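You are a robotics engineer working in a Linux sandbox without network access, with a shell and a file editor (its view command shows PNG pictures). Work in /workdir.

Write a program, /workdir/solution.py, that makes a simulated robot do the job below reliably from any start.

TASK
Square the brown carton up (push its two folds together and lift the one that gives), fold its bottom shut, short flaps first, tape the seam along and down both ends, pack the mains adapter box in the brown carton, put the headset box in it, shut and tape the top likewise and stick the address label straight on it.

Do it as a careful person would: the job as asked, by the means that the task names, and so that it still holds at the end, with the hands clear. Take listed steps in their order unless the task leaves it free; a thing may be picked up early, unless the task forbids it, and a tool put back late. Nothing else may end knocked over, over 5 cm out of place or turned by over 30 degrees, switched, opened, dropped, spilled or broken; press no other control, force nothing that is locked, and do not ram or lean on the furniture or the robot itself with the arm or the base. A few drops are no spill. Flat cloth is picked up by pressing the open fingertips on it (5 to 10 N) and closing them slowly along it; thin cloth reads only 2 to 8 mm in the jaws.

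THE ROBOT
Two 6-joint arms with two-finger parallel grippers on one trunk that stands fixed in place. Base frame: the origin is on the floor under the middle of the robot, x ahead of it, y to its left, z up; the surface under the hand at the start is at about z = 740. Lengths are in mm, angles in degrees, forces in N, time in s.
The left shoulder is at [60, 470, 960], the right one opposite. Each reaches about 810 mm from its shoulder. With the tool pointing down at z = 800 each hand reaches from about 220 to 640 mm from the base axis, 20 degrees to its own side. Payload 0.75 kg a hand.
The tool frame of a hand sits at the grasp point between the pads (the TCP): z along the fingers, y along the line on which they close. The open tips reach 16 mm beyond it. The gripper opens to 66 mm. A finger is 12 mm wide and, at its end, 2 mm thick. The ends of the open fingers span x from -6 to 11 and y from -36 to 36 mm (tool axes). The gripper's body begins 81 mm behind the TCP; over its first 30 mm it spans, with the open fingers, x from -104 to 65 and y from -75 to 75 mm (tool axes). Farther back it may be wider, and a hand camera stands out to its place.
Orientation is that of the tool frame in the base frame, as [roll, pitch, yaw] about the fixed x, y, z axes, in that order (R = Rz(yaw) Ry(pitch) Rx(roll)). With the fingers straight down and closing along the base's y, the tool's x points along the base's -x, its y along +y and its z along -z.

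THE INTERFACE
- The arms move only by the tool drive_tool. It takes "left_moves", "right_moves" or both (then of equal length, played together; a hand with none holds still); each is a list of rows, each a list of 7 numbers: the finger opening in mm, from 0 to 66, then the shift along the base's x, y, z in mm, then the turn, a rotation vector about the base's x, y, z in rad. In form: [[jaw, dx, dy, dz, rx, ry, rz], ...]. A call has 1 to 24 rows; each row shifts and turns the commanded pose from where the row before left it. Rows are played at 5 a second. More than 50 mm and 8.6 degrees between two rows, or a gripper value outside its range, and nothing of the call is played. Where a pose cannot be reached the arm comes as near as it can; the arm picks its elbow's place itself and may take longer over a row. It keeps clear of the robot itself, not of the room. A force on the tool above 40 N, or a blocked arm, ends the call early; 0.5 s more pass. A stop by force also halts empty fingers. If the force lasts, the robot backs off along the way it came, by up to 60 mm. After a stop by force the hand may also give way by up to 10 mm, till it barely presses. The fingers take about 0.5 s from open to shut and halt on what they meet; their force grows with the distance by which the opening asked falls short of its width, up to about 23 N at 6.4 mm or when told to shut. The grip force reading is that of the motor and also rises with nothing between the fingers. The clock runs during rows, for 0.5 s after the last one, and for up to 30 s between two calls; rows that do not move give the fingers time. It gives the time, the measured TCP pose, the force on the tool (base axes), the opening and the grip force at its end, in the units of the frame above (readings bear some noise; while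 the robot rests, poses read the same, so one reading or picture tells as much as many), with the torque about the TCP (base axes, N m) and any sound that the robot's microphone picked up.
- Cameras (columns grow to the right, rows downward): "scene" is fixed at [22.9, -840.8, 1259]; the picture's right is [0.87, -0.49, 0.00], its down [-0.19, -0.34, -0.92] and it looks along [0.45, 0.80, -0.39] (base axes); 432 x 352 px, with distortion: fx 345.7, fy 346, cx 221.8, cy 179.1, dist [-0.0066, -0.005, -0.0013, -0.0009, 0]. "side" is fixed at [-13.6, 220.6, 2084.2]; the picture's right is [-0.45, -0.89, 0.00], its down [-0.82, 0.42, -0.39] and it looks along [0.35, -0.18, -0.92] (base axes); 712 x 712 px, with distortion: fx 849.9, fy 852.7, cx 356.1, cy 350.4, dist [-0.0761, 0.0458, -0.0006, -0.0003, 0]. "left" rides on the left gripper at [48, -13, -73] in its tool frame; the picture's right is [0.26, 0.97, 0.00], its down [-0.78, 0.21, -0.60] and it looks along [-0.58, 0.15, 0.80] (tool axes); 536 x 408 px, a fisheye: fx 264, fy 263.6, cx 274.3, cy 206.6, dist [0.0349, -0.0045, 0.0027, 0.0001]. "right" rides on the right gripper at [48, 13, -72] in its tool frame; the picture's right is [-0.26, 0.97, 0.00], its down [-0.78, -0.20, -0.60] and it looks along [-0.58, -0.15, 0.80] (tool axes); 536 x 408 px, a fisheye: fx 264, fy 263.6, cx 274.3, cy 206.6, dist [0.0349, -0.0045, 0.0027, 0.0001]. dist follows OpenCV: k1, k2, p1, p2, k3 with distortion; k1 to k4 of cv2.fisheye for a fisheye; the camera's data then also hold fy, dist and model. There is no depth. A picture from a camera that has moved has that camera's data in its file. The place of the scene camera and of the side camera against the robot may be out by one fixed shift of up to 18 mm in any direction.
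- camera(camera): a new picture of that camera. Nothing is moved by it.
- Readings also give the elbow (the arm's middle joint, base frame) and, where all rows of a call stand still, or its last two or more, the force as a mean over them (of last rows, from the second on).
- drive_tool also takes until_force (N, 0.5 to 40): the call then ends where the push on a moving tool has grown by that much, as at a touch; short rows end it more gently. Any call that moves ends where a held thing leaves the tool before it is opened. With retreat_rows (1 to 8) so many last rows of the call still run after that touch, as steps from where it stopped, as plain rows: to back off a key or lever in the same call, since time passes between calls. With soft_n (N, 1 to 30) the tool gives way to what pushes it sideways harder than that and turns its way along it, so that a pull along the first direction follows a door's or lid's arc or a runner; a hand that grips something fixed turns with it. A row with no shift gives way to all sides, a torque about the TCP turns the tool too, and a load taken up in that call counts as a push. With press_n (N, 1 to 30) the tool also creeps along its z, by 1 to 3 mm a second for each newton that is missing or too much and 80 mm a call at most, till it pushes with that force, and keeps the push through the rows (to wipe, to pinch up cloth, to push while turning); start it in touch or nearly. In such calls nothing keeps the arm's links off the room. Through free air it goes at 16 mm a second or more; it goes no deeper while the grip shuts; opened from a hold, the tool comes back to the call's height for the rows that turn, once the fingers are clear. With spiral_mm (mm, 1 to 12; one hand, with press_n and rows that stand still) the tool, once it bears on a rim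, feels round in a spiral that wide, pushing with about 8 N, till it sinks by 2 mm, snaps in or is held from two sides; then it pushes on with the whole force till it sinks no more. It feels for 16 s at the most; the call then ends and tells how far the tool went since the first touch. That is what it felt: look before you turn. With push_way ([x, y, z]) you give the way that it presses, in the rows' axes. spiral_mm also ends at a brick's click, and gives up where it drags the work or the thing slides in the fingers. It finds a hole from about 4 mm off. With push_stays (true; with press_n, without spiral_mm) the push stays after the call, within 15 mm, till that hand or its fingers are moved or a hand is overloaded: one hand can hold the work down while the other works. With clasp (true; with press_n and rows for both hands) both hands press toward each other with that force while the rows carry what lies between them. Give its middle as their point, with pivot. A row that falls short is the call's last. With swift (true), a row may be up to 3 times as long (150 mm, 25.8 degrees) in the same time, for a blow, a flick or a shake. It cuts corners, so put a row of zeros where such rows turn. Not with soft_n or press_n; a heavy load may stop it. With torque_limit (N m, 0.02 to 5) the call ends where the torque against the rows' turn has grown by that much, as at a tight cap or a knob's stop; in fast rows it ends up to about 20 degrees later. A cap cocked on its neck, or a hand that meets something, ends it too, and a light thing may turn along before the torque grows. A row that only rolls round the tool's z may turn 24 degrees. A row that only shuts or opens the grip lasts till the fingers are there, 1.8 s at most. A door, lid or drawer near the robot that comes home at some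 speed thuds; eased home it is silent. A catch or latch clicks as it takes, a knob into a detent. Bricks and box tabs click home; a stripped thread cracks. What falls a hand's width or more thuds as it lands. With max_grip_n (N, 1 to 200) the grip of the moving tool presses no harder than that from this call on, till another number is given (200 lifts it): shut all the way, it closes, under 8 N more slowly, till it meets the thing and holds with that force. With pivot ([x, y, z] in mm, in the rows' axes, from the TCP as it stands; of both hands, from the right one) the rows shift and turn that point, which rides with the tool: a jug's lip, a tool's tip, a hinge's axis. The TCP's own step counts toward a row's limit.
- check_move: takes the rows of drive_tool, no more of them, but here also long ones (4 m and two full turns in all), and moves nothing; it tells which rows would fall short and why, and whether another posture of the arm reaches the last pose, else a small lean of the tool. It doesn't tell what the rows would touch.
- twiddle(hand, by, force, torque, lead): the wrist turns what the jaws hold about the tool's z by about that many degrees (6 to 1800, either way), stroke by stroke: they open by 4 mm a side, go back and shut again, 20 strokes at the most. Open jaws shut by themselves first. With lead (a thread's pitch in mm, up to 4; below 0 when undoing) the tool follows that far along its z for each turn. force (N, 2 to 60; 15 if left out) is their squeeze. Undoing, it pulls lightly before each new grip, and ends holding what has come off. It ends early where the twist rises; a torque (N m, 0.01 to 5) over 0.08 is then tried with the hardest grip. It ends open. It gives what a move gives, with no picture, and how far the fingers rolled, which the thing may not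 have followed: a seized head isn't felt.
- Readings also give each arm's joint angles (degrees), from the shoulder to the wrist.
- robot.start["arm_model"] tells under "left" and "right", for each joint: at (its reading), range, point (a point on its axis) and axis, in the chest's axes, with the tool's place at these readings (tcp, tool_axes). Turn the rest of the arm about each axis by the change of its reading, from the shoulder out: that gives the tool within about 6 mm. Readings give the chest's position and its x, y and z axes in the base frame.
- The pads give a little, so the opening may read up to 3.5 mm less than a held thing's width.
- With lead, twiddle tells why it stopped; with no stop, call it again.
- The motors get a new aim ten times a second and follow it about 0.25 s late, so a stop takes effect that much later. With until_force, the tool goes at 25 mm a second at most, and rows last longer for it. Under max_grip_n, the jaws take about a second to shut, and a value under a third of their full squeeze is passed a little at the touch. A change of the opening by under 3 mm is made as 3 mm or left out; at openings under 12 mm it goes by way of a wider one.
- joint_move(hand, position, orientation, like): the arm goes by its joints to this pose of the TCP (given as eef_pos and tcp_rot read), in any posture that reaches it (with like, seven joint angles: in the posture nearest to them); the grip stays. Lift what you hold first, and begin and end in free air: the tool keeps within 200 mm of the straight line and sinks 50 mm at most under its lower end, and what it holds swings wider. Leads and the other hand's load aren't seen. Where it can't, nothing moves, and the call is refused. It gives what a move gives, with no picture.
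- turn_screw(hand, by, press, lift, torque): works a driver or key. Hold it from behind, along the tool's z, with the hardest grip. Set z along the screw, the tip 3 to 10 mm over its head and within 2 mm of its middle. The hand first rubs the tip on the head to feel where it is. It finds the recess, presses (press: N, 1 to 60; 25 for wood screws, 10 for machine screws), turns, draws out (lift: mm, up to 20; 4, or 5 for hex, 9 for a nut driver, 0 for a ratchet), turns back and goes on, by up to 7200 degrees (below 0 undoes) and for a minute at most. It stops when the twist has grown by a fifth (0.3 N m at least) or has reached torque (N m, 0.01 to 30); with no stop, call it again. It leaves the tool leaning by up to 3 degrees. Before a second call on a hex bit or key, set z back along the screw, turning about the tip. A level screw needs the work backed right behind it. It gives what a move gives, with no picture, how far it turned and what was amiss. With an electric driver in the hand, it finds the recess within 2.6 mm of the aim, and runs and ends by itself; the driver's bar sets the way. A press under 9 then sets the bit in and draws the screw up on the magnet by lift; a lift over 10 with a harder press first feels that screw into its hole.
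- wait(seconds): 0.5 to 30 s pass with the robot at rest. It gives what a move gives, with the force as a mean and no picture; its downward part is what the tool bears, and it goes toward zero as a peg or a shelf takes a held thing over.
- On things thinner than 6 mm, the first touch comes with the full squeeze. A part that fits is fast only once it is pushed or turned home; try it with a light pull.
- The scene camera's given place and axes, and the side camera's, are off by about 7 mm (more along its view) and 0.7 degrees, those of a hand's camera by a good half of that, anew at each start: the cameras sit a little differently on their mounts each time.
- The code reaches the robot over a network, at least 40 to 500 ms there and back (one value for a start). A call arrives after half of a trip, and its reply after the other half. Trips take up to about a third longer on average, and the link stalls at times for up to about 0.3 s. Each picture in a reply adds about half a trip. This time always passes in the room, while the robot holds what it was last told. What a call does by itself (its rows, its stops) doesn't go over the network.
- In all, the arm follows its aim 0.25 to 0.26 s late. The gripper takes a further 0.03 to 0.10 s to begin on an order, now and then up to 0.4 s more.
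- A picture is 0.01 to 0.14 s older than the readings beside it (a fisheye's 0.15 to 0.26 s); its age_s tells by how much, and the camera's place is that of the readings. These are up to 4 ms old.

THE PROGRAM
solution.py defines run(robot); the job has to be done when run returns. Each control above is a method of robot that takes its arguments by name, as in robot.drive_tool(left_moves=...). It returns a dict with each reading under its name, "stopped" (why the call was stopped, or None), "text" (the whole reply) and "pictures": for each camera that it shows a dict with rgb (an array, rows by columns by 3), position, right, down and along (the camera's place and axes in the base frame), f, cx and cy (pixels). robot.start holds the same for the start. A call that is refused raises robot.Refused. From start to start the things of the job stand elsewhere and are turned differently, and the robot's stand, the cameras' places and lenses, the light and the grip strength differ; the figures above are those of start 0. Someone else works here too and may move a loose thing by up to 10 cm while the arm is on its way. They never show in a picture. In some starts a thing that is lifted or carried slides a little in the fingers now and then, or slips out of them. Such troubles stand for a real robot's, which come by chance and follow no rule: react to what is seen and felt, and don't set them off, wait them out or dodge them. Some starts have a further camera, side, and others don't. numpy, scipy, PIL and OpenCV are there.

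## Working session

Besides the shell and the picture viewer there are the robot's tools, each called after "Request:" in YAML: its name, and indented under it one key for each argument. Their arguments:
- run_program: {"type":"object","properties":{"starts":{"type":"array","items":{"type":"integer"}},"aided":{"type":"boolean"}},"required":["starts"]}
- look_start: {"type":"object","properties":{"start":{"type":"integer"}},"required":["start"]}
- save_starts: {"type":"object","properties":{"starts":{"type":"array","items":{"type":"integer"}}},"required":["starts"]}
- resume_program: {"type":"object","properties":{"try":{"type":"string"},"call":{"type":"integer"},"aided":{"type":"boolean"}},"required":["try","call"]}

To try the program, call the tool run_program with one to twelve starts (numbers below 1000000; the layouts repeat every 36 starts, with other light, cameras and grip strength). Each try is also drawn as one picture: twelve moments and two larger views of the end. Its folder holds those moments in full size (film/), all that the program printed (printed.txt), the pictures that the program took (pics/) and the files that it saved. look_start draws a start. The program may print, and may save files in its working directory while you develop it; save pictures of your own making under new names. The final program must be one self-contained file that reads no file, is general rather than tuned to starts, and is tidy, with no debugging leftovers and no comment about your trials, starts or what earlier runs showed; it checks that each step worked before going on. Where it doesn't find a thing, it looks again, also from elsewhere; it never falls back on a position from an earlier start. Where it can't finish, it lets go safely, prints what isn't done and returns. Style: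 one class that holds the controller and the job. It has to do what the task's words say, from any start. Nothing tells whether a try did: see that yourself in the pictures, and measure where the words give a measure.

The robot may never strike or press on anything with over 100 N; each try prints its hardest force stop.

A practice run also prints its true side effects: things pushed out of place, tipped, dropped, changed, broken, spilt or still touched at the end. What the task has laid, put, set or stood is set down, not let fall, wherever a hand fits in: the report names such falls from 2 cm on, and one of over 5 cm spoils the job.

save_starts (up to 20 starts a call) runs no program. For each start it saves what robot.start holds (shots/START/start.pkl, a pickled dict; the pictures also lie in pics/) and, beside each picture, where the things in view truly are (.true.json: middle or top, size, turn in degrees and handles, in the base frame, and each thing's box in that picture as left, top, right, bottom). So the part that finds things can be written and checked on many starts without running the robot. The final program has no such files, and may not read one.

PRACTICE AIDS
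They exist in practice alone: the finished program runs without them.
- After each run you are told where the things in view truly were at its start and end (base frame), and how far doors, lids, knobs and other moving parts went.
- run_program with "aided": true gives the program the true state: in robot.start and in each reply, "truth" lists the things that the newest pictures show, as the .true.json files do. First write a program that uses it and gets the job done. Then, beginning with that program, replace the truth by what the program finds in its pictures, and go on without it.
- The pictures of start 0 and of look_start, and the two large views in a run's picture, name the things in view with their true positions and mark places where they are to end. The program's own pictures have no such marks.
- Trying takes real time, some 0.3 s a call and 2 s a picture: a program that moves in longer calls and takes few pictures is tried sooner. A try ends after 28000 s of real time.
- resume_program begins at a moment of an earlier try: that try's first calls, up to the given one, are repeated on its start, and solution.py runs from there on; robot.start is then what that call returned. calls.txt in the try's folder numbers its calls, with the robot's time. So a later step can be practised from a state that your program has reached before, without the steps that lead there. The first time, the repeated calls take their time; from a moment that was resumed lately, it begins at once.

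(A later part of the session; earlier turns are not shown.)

```bash
cd /workdir; for s in 49 84 45 86 107 95 130 72 93 74 103; do echo "== $s"; grep -E "L11(48|50|52|57|61) |grip " runs/089_start$s/log.txt | head -24 | sed -E "s/\. / /g; s/\.\]/]/g; s/  */ /g; s/\[ /[/g; s/ \]/]/g; s/l tip.*\| r //; s/F\[[^]]*\] //; s/[bflr][btw][0-9-]+ ?//g; s/ y \[.*//; s/^ ?[0-9]+ //; s/L11//; s/tip//; s/lag//; s/rip, /r/g" | tr '\n' ';' | cut -c1-1100; echo; done
```

```text
== 49
grip [-42.9 -16.5 -11.9] beta 48.9;48 [219 26 87] [-1 -1 -1] g23.6 C[-2 -6 0] ;50 [149 28 180] [-4 -4 0] g22.1 C[-2 -6 1] rip;52 [74 24 187] [-6 1 0] g22.1 C[-2 -6 1] rip;57 [-172 31 157] [-6 -4 4] g22.8 C[-2 -5 0] rrriprrip;61 [-250 24 109] [-4 -2 -3] g23.5 C[-3 -5 0] rip;grip [-42.8 -16.5 -10.5] beta 50.7;48 [223 23 86] [-5 0 0] g23.1 C[-1 -6 0] rip;50 [156 26 177] [-5 -3 2] g21.9 C[-1 -6 0] ;52 [81 23 184] [-7 0 0] g22.1 C[-1 -6 0] rrip;57 [-169 29 156] [-6 -4 3] g23.0 C[-1 -6 0] rrriprrip;61 [-247 29 106] [-6 -3 -2] g23.5 C[-1 -6 0] rip;61 [-245 25 104] [-1 0 0] g24.0 C[-1 -6 0] rip;

== 84
grip [-43 -16.5 -11.8] beta 48.8;48 [220 23 88] [-2 2 -2] g23.9 C[2 -4 -1] ;50 [149 26 181] [-1 -2 -1] g22.0 C[2 -4 -1] rip;52 [74 23 186] [-3 1 2] g22.0 C[2 -4 -1] rrip;57 [-173 29 158] [-2 -3 3] g22.4 C[2 -3 -1] rrriprip;61 [-252 28 108] [-2 0 -3] g23.2 C[2 -2 -1] rip;grip [-42.2 -16.5 -11.9] beta 49.2;48 [220 23 86] [-2 2 0] g23.6 C[1 -4 0] rip;50 [151 25 180] [-3 -1 0] g22.0 C[1 -4 0] rip;52 [75 23 186] [-5 1 0] g22.0 C[1 -4 0] rrip;57 [-172 29 157] [-3 -2 4] g22.4 C[1 -4 0] rrriprrip;61 [-249 29 105] [-3 -1 -1] g23.6 C[1 -4 0] rip;

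== 45
grip [-45.2 -16.5 -10.7] beta 48.9;48 [221 21 89] [-2 2 0] g23.5 C[0 1 -1] ;50 [151 25 184] [-4 -1 -2] g22.1 C[0 1 -1] rip;52 [76 22 190] [-6 1 0] g22.3 C[0 1 -1] rrip;57 [-171 29 161] [-7 -4 4] g23.2 C[0 1 -1] rrriprrip;61 [-249 25 106] [-6 -1 2] g23.4 C[0 1 -1] rip;61 [-248 25 107] [-1 2 0] g23.4 C[0 1 -1] ;grip [-47 -16.5 -11] beta 47.7;48 [220 22 90] [-1 2 0] g23.3 C[-1 -1 -1] rip;50 [148 25 182] [-3 0 3] g21.8 C[-1 -1 -1] ;52 [72 22 187] [-4 2 1] g22.3 C[-1 -1 -1] rrip;57 [-174 30 160] [-6 -4 1] g23.2 C[-1 -1 -1] rrriprrip;61 [-253 27 108] [-6 0 -2] g23.2 C[-1 -1 -1] rip;61 [-251 25 106] [-2 2 1] g23.4 C[-1 -1 -1] rip;

== 86
grip [-44.3 -16.5 -10.2] beta 50.5;48 [221 19 89] [-2 4 -2] g23.3 C[2 -5 0] ;50 [152 22 184] [-3 0 -2] g22.0 C[2 -3 0] ;52 [76 19 190] [-4 3 0] g22.0 C[2 -3 0] rrip;57 [-173 24 163] [-4 0 2] g22.4 C[2 -3 0] rrriprrip;61 [-253 22 113] [-1 3 -3] g23.3 C[2 -3 0] rip;grip [-46.1 -16.5 -10.6] beta 52.0;48 [222 20 88] [-3 2 0] g23.1 C[-1 -3 0] rip;50 [150 22 184] [-1 0 -1] g22.0 C[0 -3 0] ;52 [75 21 189] [-3 1 1] g22.0 C[0 -3 0] rrip;57 [-173 26 163] [-5 -1 0] g22.4 C[-1 -3 0] rrriprrip;61 [-254 25 111] [-2 0 -2] g23.5 C[-1 -3 0] rip;

== 107
grip [-47.6 -16.5 -9.2] beta 49.8;48 [213 20 92] [7 1 -1] g25.9 C[-1 -4 0] ;48 [203 19 90] [7 3 1] g28.1 C[-1 -4 0] ;48 [198 18 92] [2 4 -1] g28.8 C[-1 -4 0] ;50 [125 22 178] [-3 0 7] g23.4 C[-1 -4 0] rip;50 [121 21 170] [1 0 9] g23.8 C[-1 -4 0] ;50 [121 21 160] [1 1 11] g24.8 C[-1 -4 0] ;grip [-46.7 -16.5 -10.2] beta 48.8;48 [212 23 91] [8 0 -1] g25.9 C[-1 -4 0] ;48 [210 20 89] [-1 3 1] g26.3 C[-1 -4 0] ;50 [136 25 180] [-3 -2 3] g22.3 C[-1 -5 0] rip;52 [57 23 183] [-1 0 4] g23.4 C[-1 -5 0] ;57 [-199 22 136] [7 3 21] g22.0 C[-1 -6 0] snap;57 [-203 25 133] [11 0 14] g22.0 C[-1 -6 0] ;57 [-208 24 129] [16 1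 8] g22.0 C[-1 -6 0] ;grip [-46 -16.5 -9.5] beta 49.6;48 [213 22 90] [6 1 0] g25.6 C[-2 -5 1] ;48 [203 20 88] [7 2 1] g28.1 C[-2 -6 1] ;48 [200 18 88] [0 4 1] g28.4 C[-2 -6 1] ;50 [124 22 176] [-1 0 7] g23.4 C[-1 -6 1] rip;50 [123 22 170] [0 0 6] g23.8 C[-1 -6 1] ;50 [123 22 165] [1 0 7] g24.5 C[-1 -6 1] ;

== 95
grip [-48.9 -16.5 -7.7] beta 50.7;48 [217 19 92] [3 1 0] g24.6 C[-2 -4 0] ;48 [208 18 89] [6 2 2] g26.6 C[-2 -4 0] ;48 [201 17 91] [4 3 1] g27.8 C[-2 -4 0] ;grip [-45.6 -16.5 -9.9] beta 48.6;48 [217 20 90] [2 2 -1] g24.0 C[-2 -3 0] ;50 [145 24 179] [-2 -1 4] g22.4 C[-3 -2 0] rip;52 [67 22 185] [-1 1 0] g23.4 C[-3 -2 0] rrip;57 [-182 27 154] [0 -2 6] g23.7 C[-2 -3 0] rrriprip;61 [-250 29 103] [-9 -4 -2] g23.7 C[-3 -4 0] snap, rip;61 [-247 25 102] [-3 1 -1] g24.3 C[-3 -4 0] ;grip [-46.6 -16.5 -10.1] beta 48.3;48 [220 22 90] [0 1 0] g24.0 C[-2 -3 0] ;50 [147 24 178] [-3 -1 6] g22.7 C[-2 -3 0] rip;50 [146 25 175] [-2 -2 3] g23.4 C[-2 -3 0] ;52 [71 23 186] [-4 0 -4] g23.4 C[-2 -3 0] rrip;57 [-177 28 158] [-4 -3 2] g23.7 C[-2 -3 0] rrriprrip;61 [-250 29 107] [-9 -3 -3] g23.4 C[-2 -4 0] rip;61 [-246 25 107] [-3 1 -2] g24.0 C[-2 -4 0] rip;

== 130
grip [-44.2 -16.5 -11.2] beta 49.2;48 [216 23 90] [3 1 -2] g24.5 C[-1 -3 0] ;48 [214 21 88] [-1 3 0] g24.8 C[-1 -3 0] ;50 [143 25 182] [-4 -1 -1] g22.8 C[0 -2 0] rip;52 [65 23 190] [-3 1 -2] g22.4 C[0 -2 0] rrip;57 [-186 27 154] [1 -1 10] g23.1 C[-1 -2 0] rrip;57 [-187 26 143] [3 0 12] g23.8 C[-1 -2 0] ;57 [-188 26 132] [3 0 12] g24.1 C[-1 -2 0] ;grip [-45.6 -16.5 -8.6] beta 51.3;48 [217 19 89] [2 1 -1] g23.8 C[-3 -2 0] ;50 [146 23 182] [-2 -2 0] g22.8 C[-3 -2 0] rip;52 [70 20 189] [-3 1 -1] g22.8 C[-3 -2 0] rrip;57 [-178 25 159] [-2 -3 4] g23.1 C[-3 -2 0] rrriprip;61 [-256 25 108] [-3 -1 -3] g24.1 C[-3 -3 0] rip;grip [-45.2 -16.5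 -8.4] beta 52.0;48 [221 19 88] [-1 1 -1] g23.8 C[-1 -2 0] rip;50 [152 20 184] [-6 0 -2] g22.4 C[-2 -2 0] rip;52 [74 18 190] [-4 2 -1] g22.4 C[-2 -2 0] rrip;57 [-173 24 159] [-4 -2 5] g23.1 C[-2 -2 0] rrriprip;61 [-251 24 108] [-4 0 -2] g24.8 C[-2 -2 0] rip;

== 72
grip [-44.4 -16.5 -10.6] beta 49.8;48 [215 22 90] [4 1 -2] g24.6 C[0 -3 0] ;48 [213 21 88] [0 3 -1] g24.9 C[0 -4 0] ;50 [142 24 182] [-4 -1 0] g22.7 C[1 -3 0] rip;52 [67 22 188] [-5 1 -1] g22.7 C[1 -3 0] rrip;57 [-191 23 140] [6 2 23] g21.8 C[0 -4 0] snap;57 [-191 24 139] [6 1 14] g21.8 C[0 -4 0] ;57 [-191 24 139] [6 1 4] g21.8 C[0 -4 0] ;61 [-244 30 90] [-18 -6 -4] g22.4 C[1 -5 0] ;61 [-234 33 90] [-18 -7 -5] g23.0 C[1 -5 0] ;61 [-225 32 89] [-17 -5 -4] g23.8 C[1 -5 0] ;grip [-44.7 -16.5 -10.8] beta 50.1;48 [215 22 89] [4 2 -2] g24.9 C[1 -3 0] ;48 [212 20 89] [1 3 -1] g25.5 C[1 -3 0] ;50 [140 26 179] [-4 -3 3] g23.2 C[1 -3 0] rip;52 [60 21 182] [-1 2 3] g23.2 C[1 -3 0] rip;57 [-192 23 135] [5 3 21] g21.8 C[1 -5 0] snap;57 [-191 23 126] [4 2 21] g21.8 C[1 -5 0] ;57 [-193 22 118] [6 3 19] g21.8 C[1 -5 0] ;grip [-45.2 -16.5 -12.6] beta 48.9;48 [215 25 91] [5 0 -2] g24.9 C[0 -3 0] ;48 [211 23 89] [2 2 -1] g25.5 C[0 -3 0] ;48 [205 23 90] [2 2 -1] g26.6 C[1 -3 0] ;grip [-44 -16.5 -12.4] beta 49.1;

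== 93
grip [-44 -16.5 -12.5] beta 48.8;48 [221 24 87] [-2 2 0] g23.6 C[0 -5 0] ;50 [149 28 184] [-1 -2 -3] g22.0 C[1 -5 0] rip;52 [74 24 190] [-3 1 0] g22.0 C[1 -5 0] rrip;57 [-177 27 154] [0 0 10] g22.7 C[1 -5 0] rrip;57 [-180 25 137] [4 2 18] g21.8 C[1 -5 0] snap;57 [-182 28 133] [5 -1 12] g22.0 C[1 -6 0] ;grip [-44.4 -16.5 -13.7] beta 48.4;48 [219 25 88] [0 2 -1] g23.8 C[1 -5 0] ;50 [147 30 184] [-2 -3 -3] g22.0 C[1 -4 0] rip;52 [72 26 190] [-4 1 0] g22.0 C[0 -4 0] rrip;57 [-185 27 147] [7 1 18] g22.0 C[1 -4 0] snap;57 [-187 29 144] [9 -1 11] g22.0 C[1 -5 0] ;57 [-187 25 123] [9 4 21] g22.0 C[1 -6 0] ;grip [-44.1 -16.5 -13.5] beta 48.3;48 [218 25 89] [1 1 -2] g23.8 C[0 -4 0] ;50 [147 29 184] [-3 -3 -3] g22.0 C[0 -4 0] rip;52 [71 25 190] [-4 1 0] g21.8 C[0 -4 0] rrip;57 [-184 27 150] [5 1 14] g22.0 C[0 -4 0] ripsnap;57 [-188 29 144] [9 -1 10] g22.0 C[0 -4 0] ;57 [-189 31 140] [10 -3 5] g22.0 C[0 -7 0] ;61 [-231 39 90] [-25 -10 -4] g21.8 C[0 -5 0] ;61 [-221 38 90] [-26 -9 -4] g21.8 C[0 -5 0] ;61 [-216 36 92] [-20 -7 -6] g21.8 C[0 -5 0] ;

== 74
grip [-44.1 -16.5 -10.3] beta 49.6;48 [206 24 87] [13 -1 0] g23.2 C[-17 0 0] ;48 [192 24 85] [17 -1 2] g23.4 C[-33 -1 1] ;48 [181 24 86] [18 -1 1] g23.4 C[-43 -1 1] ;grip [-44.2 -16.5 -7.4] beta 51.2;48 [216 20 89] [3 0 -2] g23.6 C[-3 0 1] ;48 [214 17 88] [0 3 -1] g23.8 C[-5 0 1] ;50 [144 22 182] [-6 -3 -1] g22.7 C[-8 5 4] rip;52 [66 19 188] [-4 1 0] g22.9 C[-8 5 4] rip;57 [-182 25 157] [-3 -3 6] g23.0 C[-8 5 4] rrrriprrip;61 [-261 21 107] [-1 1 -3] g24.1 C[-8 5 4] rip;grip [-44.2 -16.5 -5.6] beta 52.6;48 [211 17 87] [8 0 0] g23.0 C[-15 -1 1] rip;48 [192 20 86] [17 -2 1] g23.0 C[-34 -2 2] ;48 [184 18 86] [15 -1 1] g22.9 C[-42 -2 2] ;grip [-42.5 -16.5 -10.5] beta 49.5;48 [212 22 85] [6 1 1] g24.5 C[-19 -1 1] rip;48 [186 24 83] [23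 -1 3] g24.1 C[-34 -2 1] rip;48 [180 23 84] [18 1 2] g24.1 C[-39 -2 1] rip;

== 103
grip [-45 -16.5 -10.4] beta 49.6;48 [214 23 91] [5 0 -3] g24.9 C[0 -1 -1] ;48 [209 21 91] [3 2 -2] g26.0 C[0 -1 -1] ;48 [203 21 91] [3 2 -3] g27.2 C[0 -1 -1] ;grip [-43.1 -16.5 -10.7] beta 48.9;48 [217 23 88] [2 0 -2] g23.8 C[-1 -1 -1] ;50 [148 25 178] [-4 -1 2] g23.0 C[-1 -1 -1] rip;52 [72 21 184] [-5 3 0] g23.4 C[-1 -1 -1] rrip;57 [-173 27 152] [-5 -2 6] g23.6 C[-2 -2 -1] rrrriprip;57 [-175 27 151] [-3 -1 3] g23.8 C[-1 -1 -1] ;61 [-249 29 102] [-7 -3 -3] g23.6 C[-1 -4 -1] rip;61 [-248 27 98] [-1 0 1] g23.9 C[-1 -4 -1] rip;grip [-43.5 -16.5 -7.6] beta 51.1;48 [214 21 88] [5 -1 -1] g25.1 C[-1 -3 -1] rip;48 [206 20 87] [5 0 -1] g26.8 C[-1 -3 -1] ;48 [203 18 88] [1 2 -2] g27.2 C[-1 -3 -1] ;50 [133 20 183] [-4 0 -3] g22.2 C[-1 -3 -1] rip;52 [56 18 186] [-4 2 3] g23.4 C[-1 -3 -1] rrip;57 [-192 21 145] [-2 1 16] g23.8 C[-1 -3 -1] rripsnap;57 [-194 21 136] [0 1 15] g24.1 C[-1 -3 -1] ;57 [-198 18 115] [4 4 26] g22.0 C[-1 -3 -1] ;grip [-42.8 -16.5 -10.9] beta 49.0;48 [210 26 86] [8 -2 0] g25.3 C[-1 -2 -1] rip;48 [203 22 86] [6 2 0] g26.8 C[-1 -2 -1] ;
```

```bash
cd /workdir; cat tools/sv.py; cat tools/vb.py | head -30; ls runs/089_start93 | grep -E "s2[01]"
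```

```text
"""sv.py RUN... : replay the survey on saved views; errors against truth"""
import sys; sys.path.insert(0,'/workdir/tools')
from rep import *
def survey(run):
    s=opened(run); V=[view(s,i) for i in range(1,13)]; T=V[-1]['rec']['T']; s.find_flat_carton(V[:2]); s.calibrate(V); g=gauge(s,V,T); TT=true_things(T); out=[]
    for n in (ADAPTER,HEADSET,LABEL,GUN):
        p=s.find(n,V)
        if p is not None: s.things[n]=p
        e=None if p is None or n not in TT else p-g(TT[n])
        if e is not None: e[2]=wrap(e[2],180)
        one=[s.find(n,[v],g(TT[n])+(8,-8,4)) for v in V[:3]] if n in BOXES else []
        out.append('%s %s %s'%(n[:4],e,['%.0f'%norm((p-g(TT[n]))[:2]) for p in one if p is not None]))
    s.map_table(V); return s,V,' | '.join(out)
if __name__=='__main__':
    for r in sys.argv[1:]:
        r=os.path.basename(r); print(r,survey(r)[2].replace("'",''),flush=True)
"""vb.py colour cols W RUN:view ... : raw and colour map side by side"""
import sys; sys.path.insert(0,'/workdir/tools')
from rep import *
col=sys.argv[1]; c,W=int(sys.argv[2]),int(sys.argv[3]); ims=[]; crop=[int(x) for x in os.environ.get('CROP','60,20,660,420').split(',')]
for a in sys.argv[4:]:
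    r,vs=a.split(':'); s=opened(r)
    for i in map(int,vs.split(',')):
        v=view(s,i,True)
        for k in ([None] if col=='-' else [col[1:]] if col[0]=='+' else [None,col]):
            im=draw(s,v,[],k,W,crop); cv2.putText(im,r[9:]+':%d'%i,(3,14),0,.5,(255,0,0),1); ims.append(im)
ims+=[ims[0]*0]*(-len(ims)%c)
cv2.imwrite('/workdir/view/a.png',np.vstack([np.hstack(ims[i:i+c]) for i in range(0,len(ims),c)])[...,::-1])
s200_L1150.jpg
s202_L1151.jpg
s204_L1152.jpg
s206_L1153.jpg
s208_L1154.jpg
s210_L1155.jpg
s213_L1157.jpg
s215_L1157.jpg
s217_L1157.jpg
s218_fail_scene.jpg
s219_fail_side.jpg
```

```bash
cd /workdir; cat > tools/cr.py <<'E'
"""cr.py cols scale x0,y0,x1,y1 files... : cropped sheet"""
import sys,cv2,numpy as np,os
c=int(sys.argv[1]); k=float(sys.argv[2]); x0,y0,x1,y1=map(int,sys.argv[3].split(',')); ims=[]
for f in sys.argv[4:]:
    im=cv2.resize(cv2.imread(f)[y0:y1,x0:x1],None,fx=k,fy=k,interpolation=cv2.INTER_CUBIC); cv2.putText(im,os.path.basename(f)[:-4],(3,14),0,.45,(0,0,255),1); ims.append(im)
ims+=[ims[0]*0]*(-len(ims)%c)
cv2.imwrite('/workdir/view/a.png',np.vstack([np.hstack(ims[i:i+c]) for i in range(0,len(ims),c)]))
E
cd runs/089_start93; python ../../tools/cr.py 3 2.2 110,70,300,260 s204* s213* s215* ../089_start49/s*L1152.jpg ../089_start49/s*L1157.jpg; ls ../089_start49 | grep L115
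```

```text
s179_L1150.jpg
s181_L1151.jpg
s183_L1152.jpg
s185_L1153.jpg
s187_L1154.jpg
s189_L1155.jpg
s192_L1157.jpg
s194_L1158.jpg
s196_L1159.jpg
s400_L1150.jpg
s402_L1151.jpg
s404_L1152.jpg
s406_L1153.jpg
s408_L1154.jpg
s410_L1155.jpg
s413_L1157.jpg
s415_L1158.jpg
s417_L1159.jpg
```

View /workdir/view/a.png

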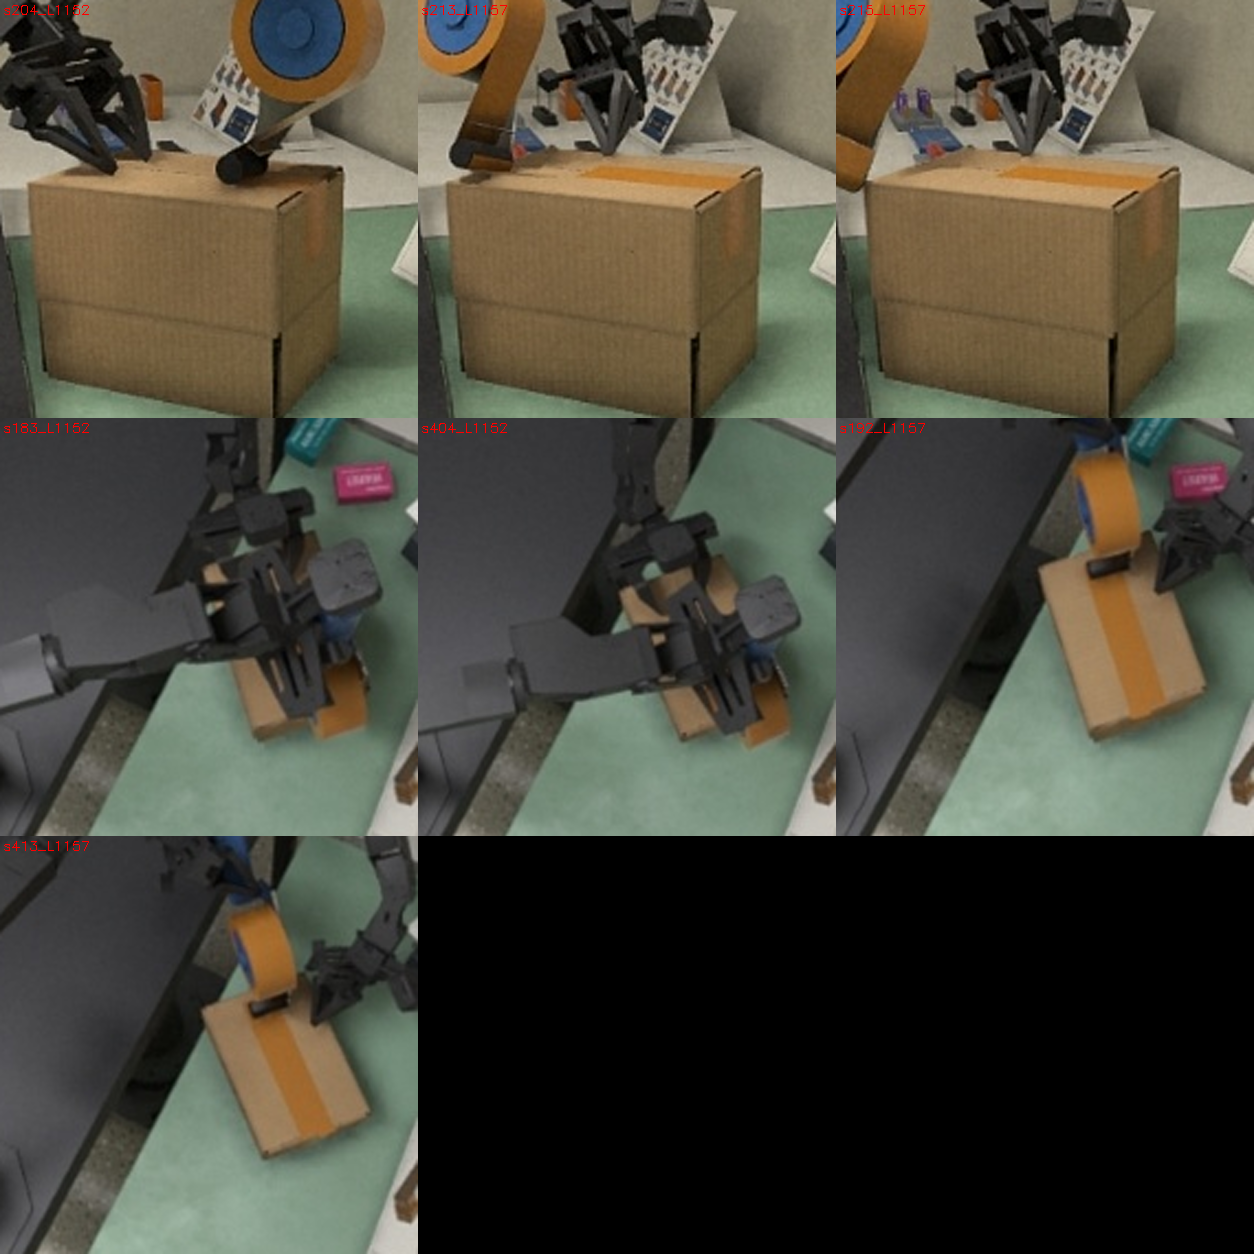

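```bash
cd /workdir; sed -n 786,972p src/main.py
```

```text
    def look_at_carton(self, hands=HANDS, **doubt):
        """Measure the carton, and look from elsewhere as long as it is unclear."""
        target, views = self.at(0, 0, -20 if self.top else 30), []
        for change in (0, 30, -25):
            self.swing(**self.viewpoints(hands, target, 370, 42, change))
            views += self.snap(*hands)
            if len(views) > 1:
                carton, agree, share = self.fit_carton(views, **doubt)
                if agree > 80 and share > 0.7:
                    self.assume(carton, self.top)
                    return views
        raise RuntimeError("the carton does not look as it should")

    def glance(self, hands=HANDS, **doubt):
        """Make sure, from where the hands hover, that the carton is still there."""
        if self.trial is None:
            carton, agree, share = self.fit_carton(self.snap(*hands), **doubt)
            moved = norm(carton[:2] - self.carton[:2])
            self.expect(agree > 30 and moved < 30 and share > 0.38 + moved / 90, "the carton has moved")
            self.assume(carton, self.top)

    def look_for(self, name, hand):
        """Find a thing again: from where the hand is, then from above its last place, then all about."""
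        last = self.things.get(name)
        spots = [] if last is None else [None, last[:2]]
        for spot in spots + [vec(x, -y * SIDE[hand]) for x, y in ((380, 300), (560, 300), (420, 60), (420, 540))]:
            if spot is not None:
                self.swing(**self.viewpoints([hand], vec(*spot, TABLE), 380, 15))
            place = self.find(name, self.snap(hand), last)
            if place is not None:
                self.things[name] = place
                return last is not None and norm(place[:2] - last[:2]) < 12 and abs(wrap(place[2] - last[2], 180)) < 8
        raise RuntimeError(f"the {name} is not to be seen")

    def close_in(self, name, hand, hover):
        """Bring a hand to hover() until a look from there finds the thing where it was thought to be."""
        for _ in range(4):
            self.swing(**{hand: hover()})
            if self.look_for(name, hand):
                return
        raise RuntimeError(f"the {name} does not stay in one place")

    # ---------------------------------------------------------------- erecting the carton

    def drag_motion(self, shift):
        """Slide the flat carton under the fingertips of the nearer hand, or of both if it is to turn."""
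        now = self.carton[:3]
        hands = HANDS if shift[2] else [HANDS[int(2 * now[1] + shift[1] < 0)]]
        floor = dict.fromkeys(hands, TABLE + 16)

        def press(hand, share, up=0, down=0, pull=0):
            start, point, end = (placed(100 * SIDE[hand] * (len(hands) - 1) * X, now + part * shift, floor[hand])
                                 for part in (0, share, 1))
            outward = unit((start - SHOULDER[hand]) * vec(1, 1, 0))
            return self.pose(point + up * Z + 2 * pull * unit(end - start), frame(lean(outward, 15), -outward), 66,
                             pull * unit(end - start) - down * Z)

        def drive(*stages, step):
            self.move(**{hand: [press(hand, *stage) for stage in stages] for hand in hands}, step=step)

        self.swing(**{hand: press(hand, 0, 90) for hand in hands})
        drive((0, 8), (0, 0, 6), step=15)
        floor = {hand: floor[hand] - self.lag(hand)[2] for hand in hands}
        drive((0, 0, 6, 3), (1, 0, 6, 3), (1,), (1, 15), step=12)
        drive((1, 105), step=30)
        for share in (0.5, 1):
            self.assume(np.r_[now + share * shift, 2], None)

    def push_folds(self, twist, height=2.5, force=13):
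        """Push the folds together and lift the right one till the walls part, then open them wide.
        Only a push that runs between the two layers parts them, so it is made with the fingertips'
        corners: the left ones on the table, turned by a twist, the right ones at a height above it."""
        floor = dict.fromkeys(HANDS, 0)

        def at_fold(hand, skew, push, out=0, up=0):
            if hand == "left":
                toward, point = heading(self.carton[2] + twist), self.at(-186 - out, 0, 3 + up * (up > 9))
                tilt, jaw, force = 22 + skew / 20 + abs(twist) / 5, 0, push * (self.along - Z / 5)
            else:
                toward, point = -self.along, self.at(35 + 151 * cos(skew) + out, 0, 3.6 + 148 * sin(skew) + up)
                tilt, jaw, force = 22, 66, -push * self.along
            return self.pose(point + floor[hand] * Z, frame(lean(toward, tilt), toward), jaw, force, CORNER)

        def span():
            return norm(self.fingertip("left") - self.fingertip("right"))

        self.swing(*(at_fold(hand, 0, 0, 14, 110) for hand in HANDS))
        self.glance()
        self.both(at_fold, [(0, 0, 11, 14)], step=25)
        floor = dict.fromkeys(HANDS, -3.5)
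        self.both(at_fold, [(0, 0, 9)] * 2, step=4)
        if self.trial is None:
            floor = {hand: self.fingertip(hand)[2] - TABLE - 2.2 for hand in HANDS}
            self.expect(max(floor.values()) < 7, "a hand cannot get down to the table")
        self.both(at_fold, [(0, 0, 8, height), (0, 0, -1, height), (0, 5, -1, height), (0, 9, -1, height)], step=3)
        flat = span()
        self.both(at_fold, [(6, 10), (9, force), (9, force), (28, 11)], step=6)
        parted = self.trial or span() < flat - 6
        if parted:
            self.both(at_fold, [(36, 8), (45, 7, 0, -3), (60, 6, 0, -5), (75, 5, 0, -6), (65, 3, 0, -5), (50, 1),
                                (40, 0, 4), (28, 0, 16, 15)], step=10)
        else:
            self.both(at_fold, [(2, 7), (2, 0, 2), (2, 0, 14, 15)], step=10)
        self.both(at_fold, [(20, 0, 30, 130)])
        if parted:
            self.assume(np.r_[self.at(-8, 0, 0)[:2], self.carton[2], 26], None)

    def stand_motion(self, grasp, to=None):
        """Pinch the raised fold, roll the carton in the air and stand it with its bottom flaps up."""
        slope, inward = grasp
        skew, hold = self.carton[3], frame(vec(cos(inward), -sin(inward), 0), Y)
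        hinge, fold = self.at(-110 - 75 * cos(skew), 0, 0), self.at(110 + 71 * cos(skew), 0, 146 * sin(skew) + 3)

        def lying(angle):
            toward = -cos(angle) * self.along - sin(angle) * Z
            return np.array([toward, -self.across, cross(self.across, toward)]).T

        def raised(angle):
            return hinge - 370 * lying(angle)[:, 0]

        def grip(point, axes, jaw, back=0):
            return self.pose(point + axes @ vec(14, 15, 0), axes @ hold, jaw, part=back * Z)

        self.swing(right=grip(fold + 70 * Z, lying(slope), 66, 70))
        self.move(right=[grip(fold, lying(slope), 66, 50), grip(fold, lying(slope), 66)], step=18)
        self.move(right=[grip(fold + 10 * Z, lying(slope - 2), 30), grip(raised(17) - 8 * self.along, lying(24), 0)]
                  + [grip(raised(20), lying(20), 0)] * 3, step=10)
        self.expect(self.trial or self.gap("right") > 3, "the raised fold is not between the fingers")
        self.held["right"] = CARTON
        lifted, standing = lying(5), np.array([Y, Z, X]).T
        halfway = Rotation.from_rotvec(rotvec(standing @ lifted.T) / 2).as_matrix() @ lifted
        self.move(right=grip(raised(20) + 80 * Z, lifted, 0), step=20)
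        if to is None:
            return
        foot = vec(to[0], to[1] - 185, SLEEVE - 50.5)
        self.move(right=[grip(foot + 110 * Z, halfway, 0), grip(foot + 60 * Z, standing, 0)], step=20)
        self.move(right=[grip(foot - 3 * Z, standing, jaw) for jaw in (0, 0, 12, 20, 30, 45, 66)], step=8)
        self.held["right"] = None
        self.assume(np.r_[to[:2], -97, 17], SLEEVE)
        self.move(right=[grip(foot, standing, 66, 60), grip(foot + 130 * Z, standing, 66, 80)], step=20)

    def square_motion(self, to):
        """Take the standing sleeve by its short flaps and shear it past square, so that it stays open."""
        def pinch(hand, middle, yaw, skew, jaw, up=0, out=0):
            side, short = SIDE[hand], heading(yaw + skew)
            point = vec(*middle, SLEEVE + 43) + side * (
                110 * heading(yaw) - (55 if hand == "left" else 42) * short + out * cross(short, Z))
            return self.pose(point, frame(lean(short, 30 * (hand == "left")), -short), jaw, part=TIP + up * Z)

        self.swing(*(pinch(hand, self.carton[:2], *self.carton[2:4], 44, 90, 8) for hand in HANDS))
        self.glance(skew=5)
        now, place = (self.carton[:2], *self.carton[2:4]), to[:2]
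        self.both(pinch, [(*now, 44, 45, 8)])
        self.both(pinch, [(*now, 44, 0, 8), (*now, 20, 0, 2)] + [(*now, 0)] * 3, step=10)
        self.expect(self.trial or min(map(self.gap, HANDS)) > 0.8, "a short flap is not between the fingers")
        stages = [((now[0] + place) / 2, -90, 50), (place, -90, 90), (place + (0, 15), -95, 140), (place, -80, 100),
                  (place, to[2] - 4, 72)]
        self.both(pinch, [(*stage, 0) for stage in stages], turn=5)
        self.both(pinch, [(*stages[-1], 40)] * 2 + [(*stages[-1], 40, 70)])
        for middle, yaw, skew in stages:
            self.assume(np.r_[middle, yaw, skew], SLEEVE)

    # ---------------------------------------------------------------- flaps

    def fold_short_flaps(self, to):
        """Pinch both short flaps, bring the carton square to its place, and push them in past level."""
        def on_flap(hand, carton, fold, jaw, tilt=0, radius=46, up=0, centred=False):
            side, short = SIDE[hand], heading(carton[2] + carton[3])
            inward = -side * cross(short, Z)
            if centred:
                fold = self.carton[6 - side]
            point = (vec(*carton[:2], self.top + up) + side * (110 * heading(carton[2]) + 8 * short)
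                     + (radius * sin(fold) - 2 * cos(fold)) * inward + (radius * cos(fold) + 2 * sin(fold)) * Z)
            axes = frame(lean(inward, tilt), -short)
            return self.pose(point, axes, jaw, part=TIP - side * Y * (2 if centred else max(jaw, 4) / 2))

        self.swing(*(on_flap(hand, self.carton, 0, 56, 0, 46, 70, True) for hand in HANDS))
        self.glance()
        now, square = self.carton, np.r_[to, 94 if self.top == SLEEVE else 90]
        self.both(on_flap, [(now, 0, jaw, 0, 46, 0, True) for jaw in (56, 20, 0, 0, 0)], step=15)
        self.expect(self.trial or min(map(self.gap, HANDS)) > 0.8, "a short flap is not between the fingers")
        self.both(on_flap, [(square, 0, 0)], step=15, turn=4)
        self.both(on_flap, [(square, *stage) for stage in (
            (6, 0, -3), (14, 0, -3), (22, 8, 0), (30, 16, 4), (38, 24, 10), (46, 34, 16, 48), (55, 44, 22, 50),
            (65, 50, 28, 52), (80, 50, 34, 54), (95, 50, 34, 54), (110, 50, 34, 54))], step=8)
        self.both(on_flap, [(square, 80, 50, 34, 54), (square, 55, 50, 30, 56), (square, 25, 50, 20, 100)], step=15)
        self.assume(np.r_[to[:2], to[2] + 3, 88, now[4], 56, now[6], 56], self.top)
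```

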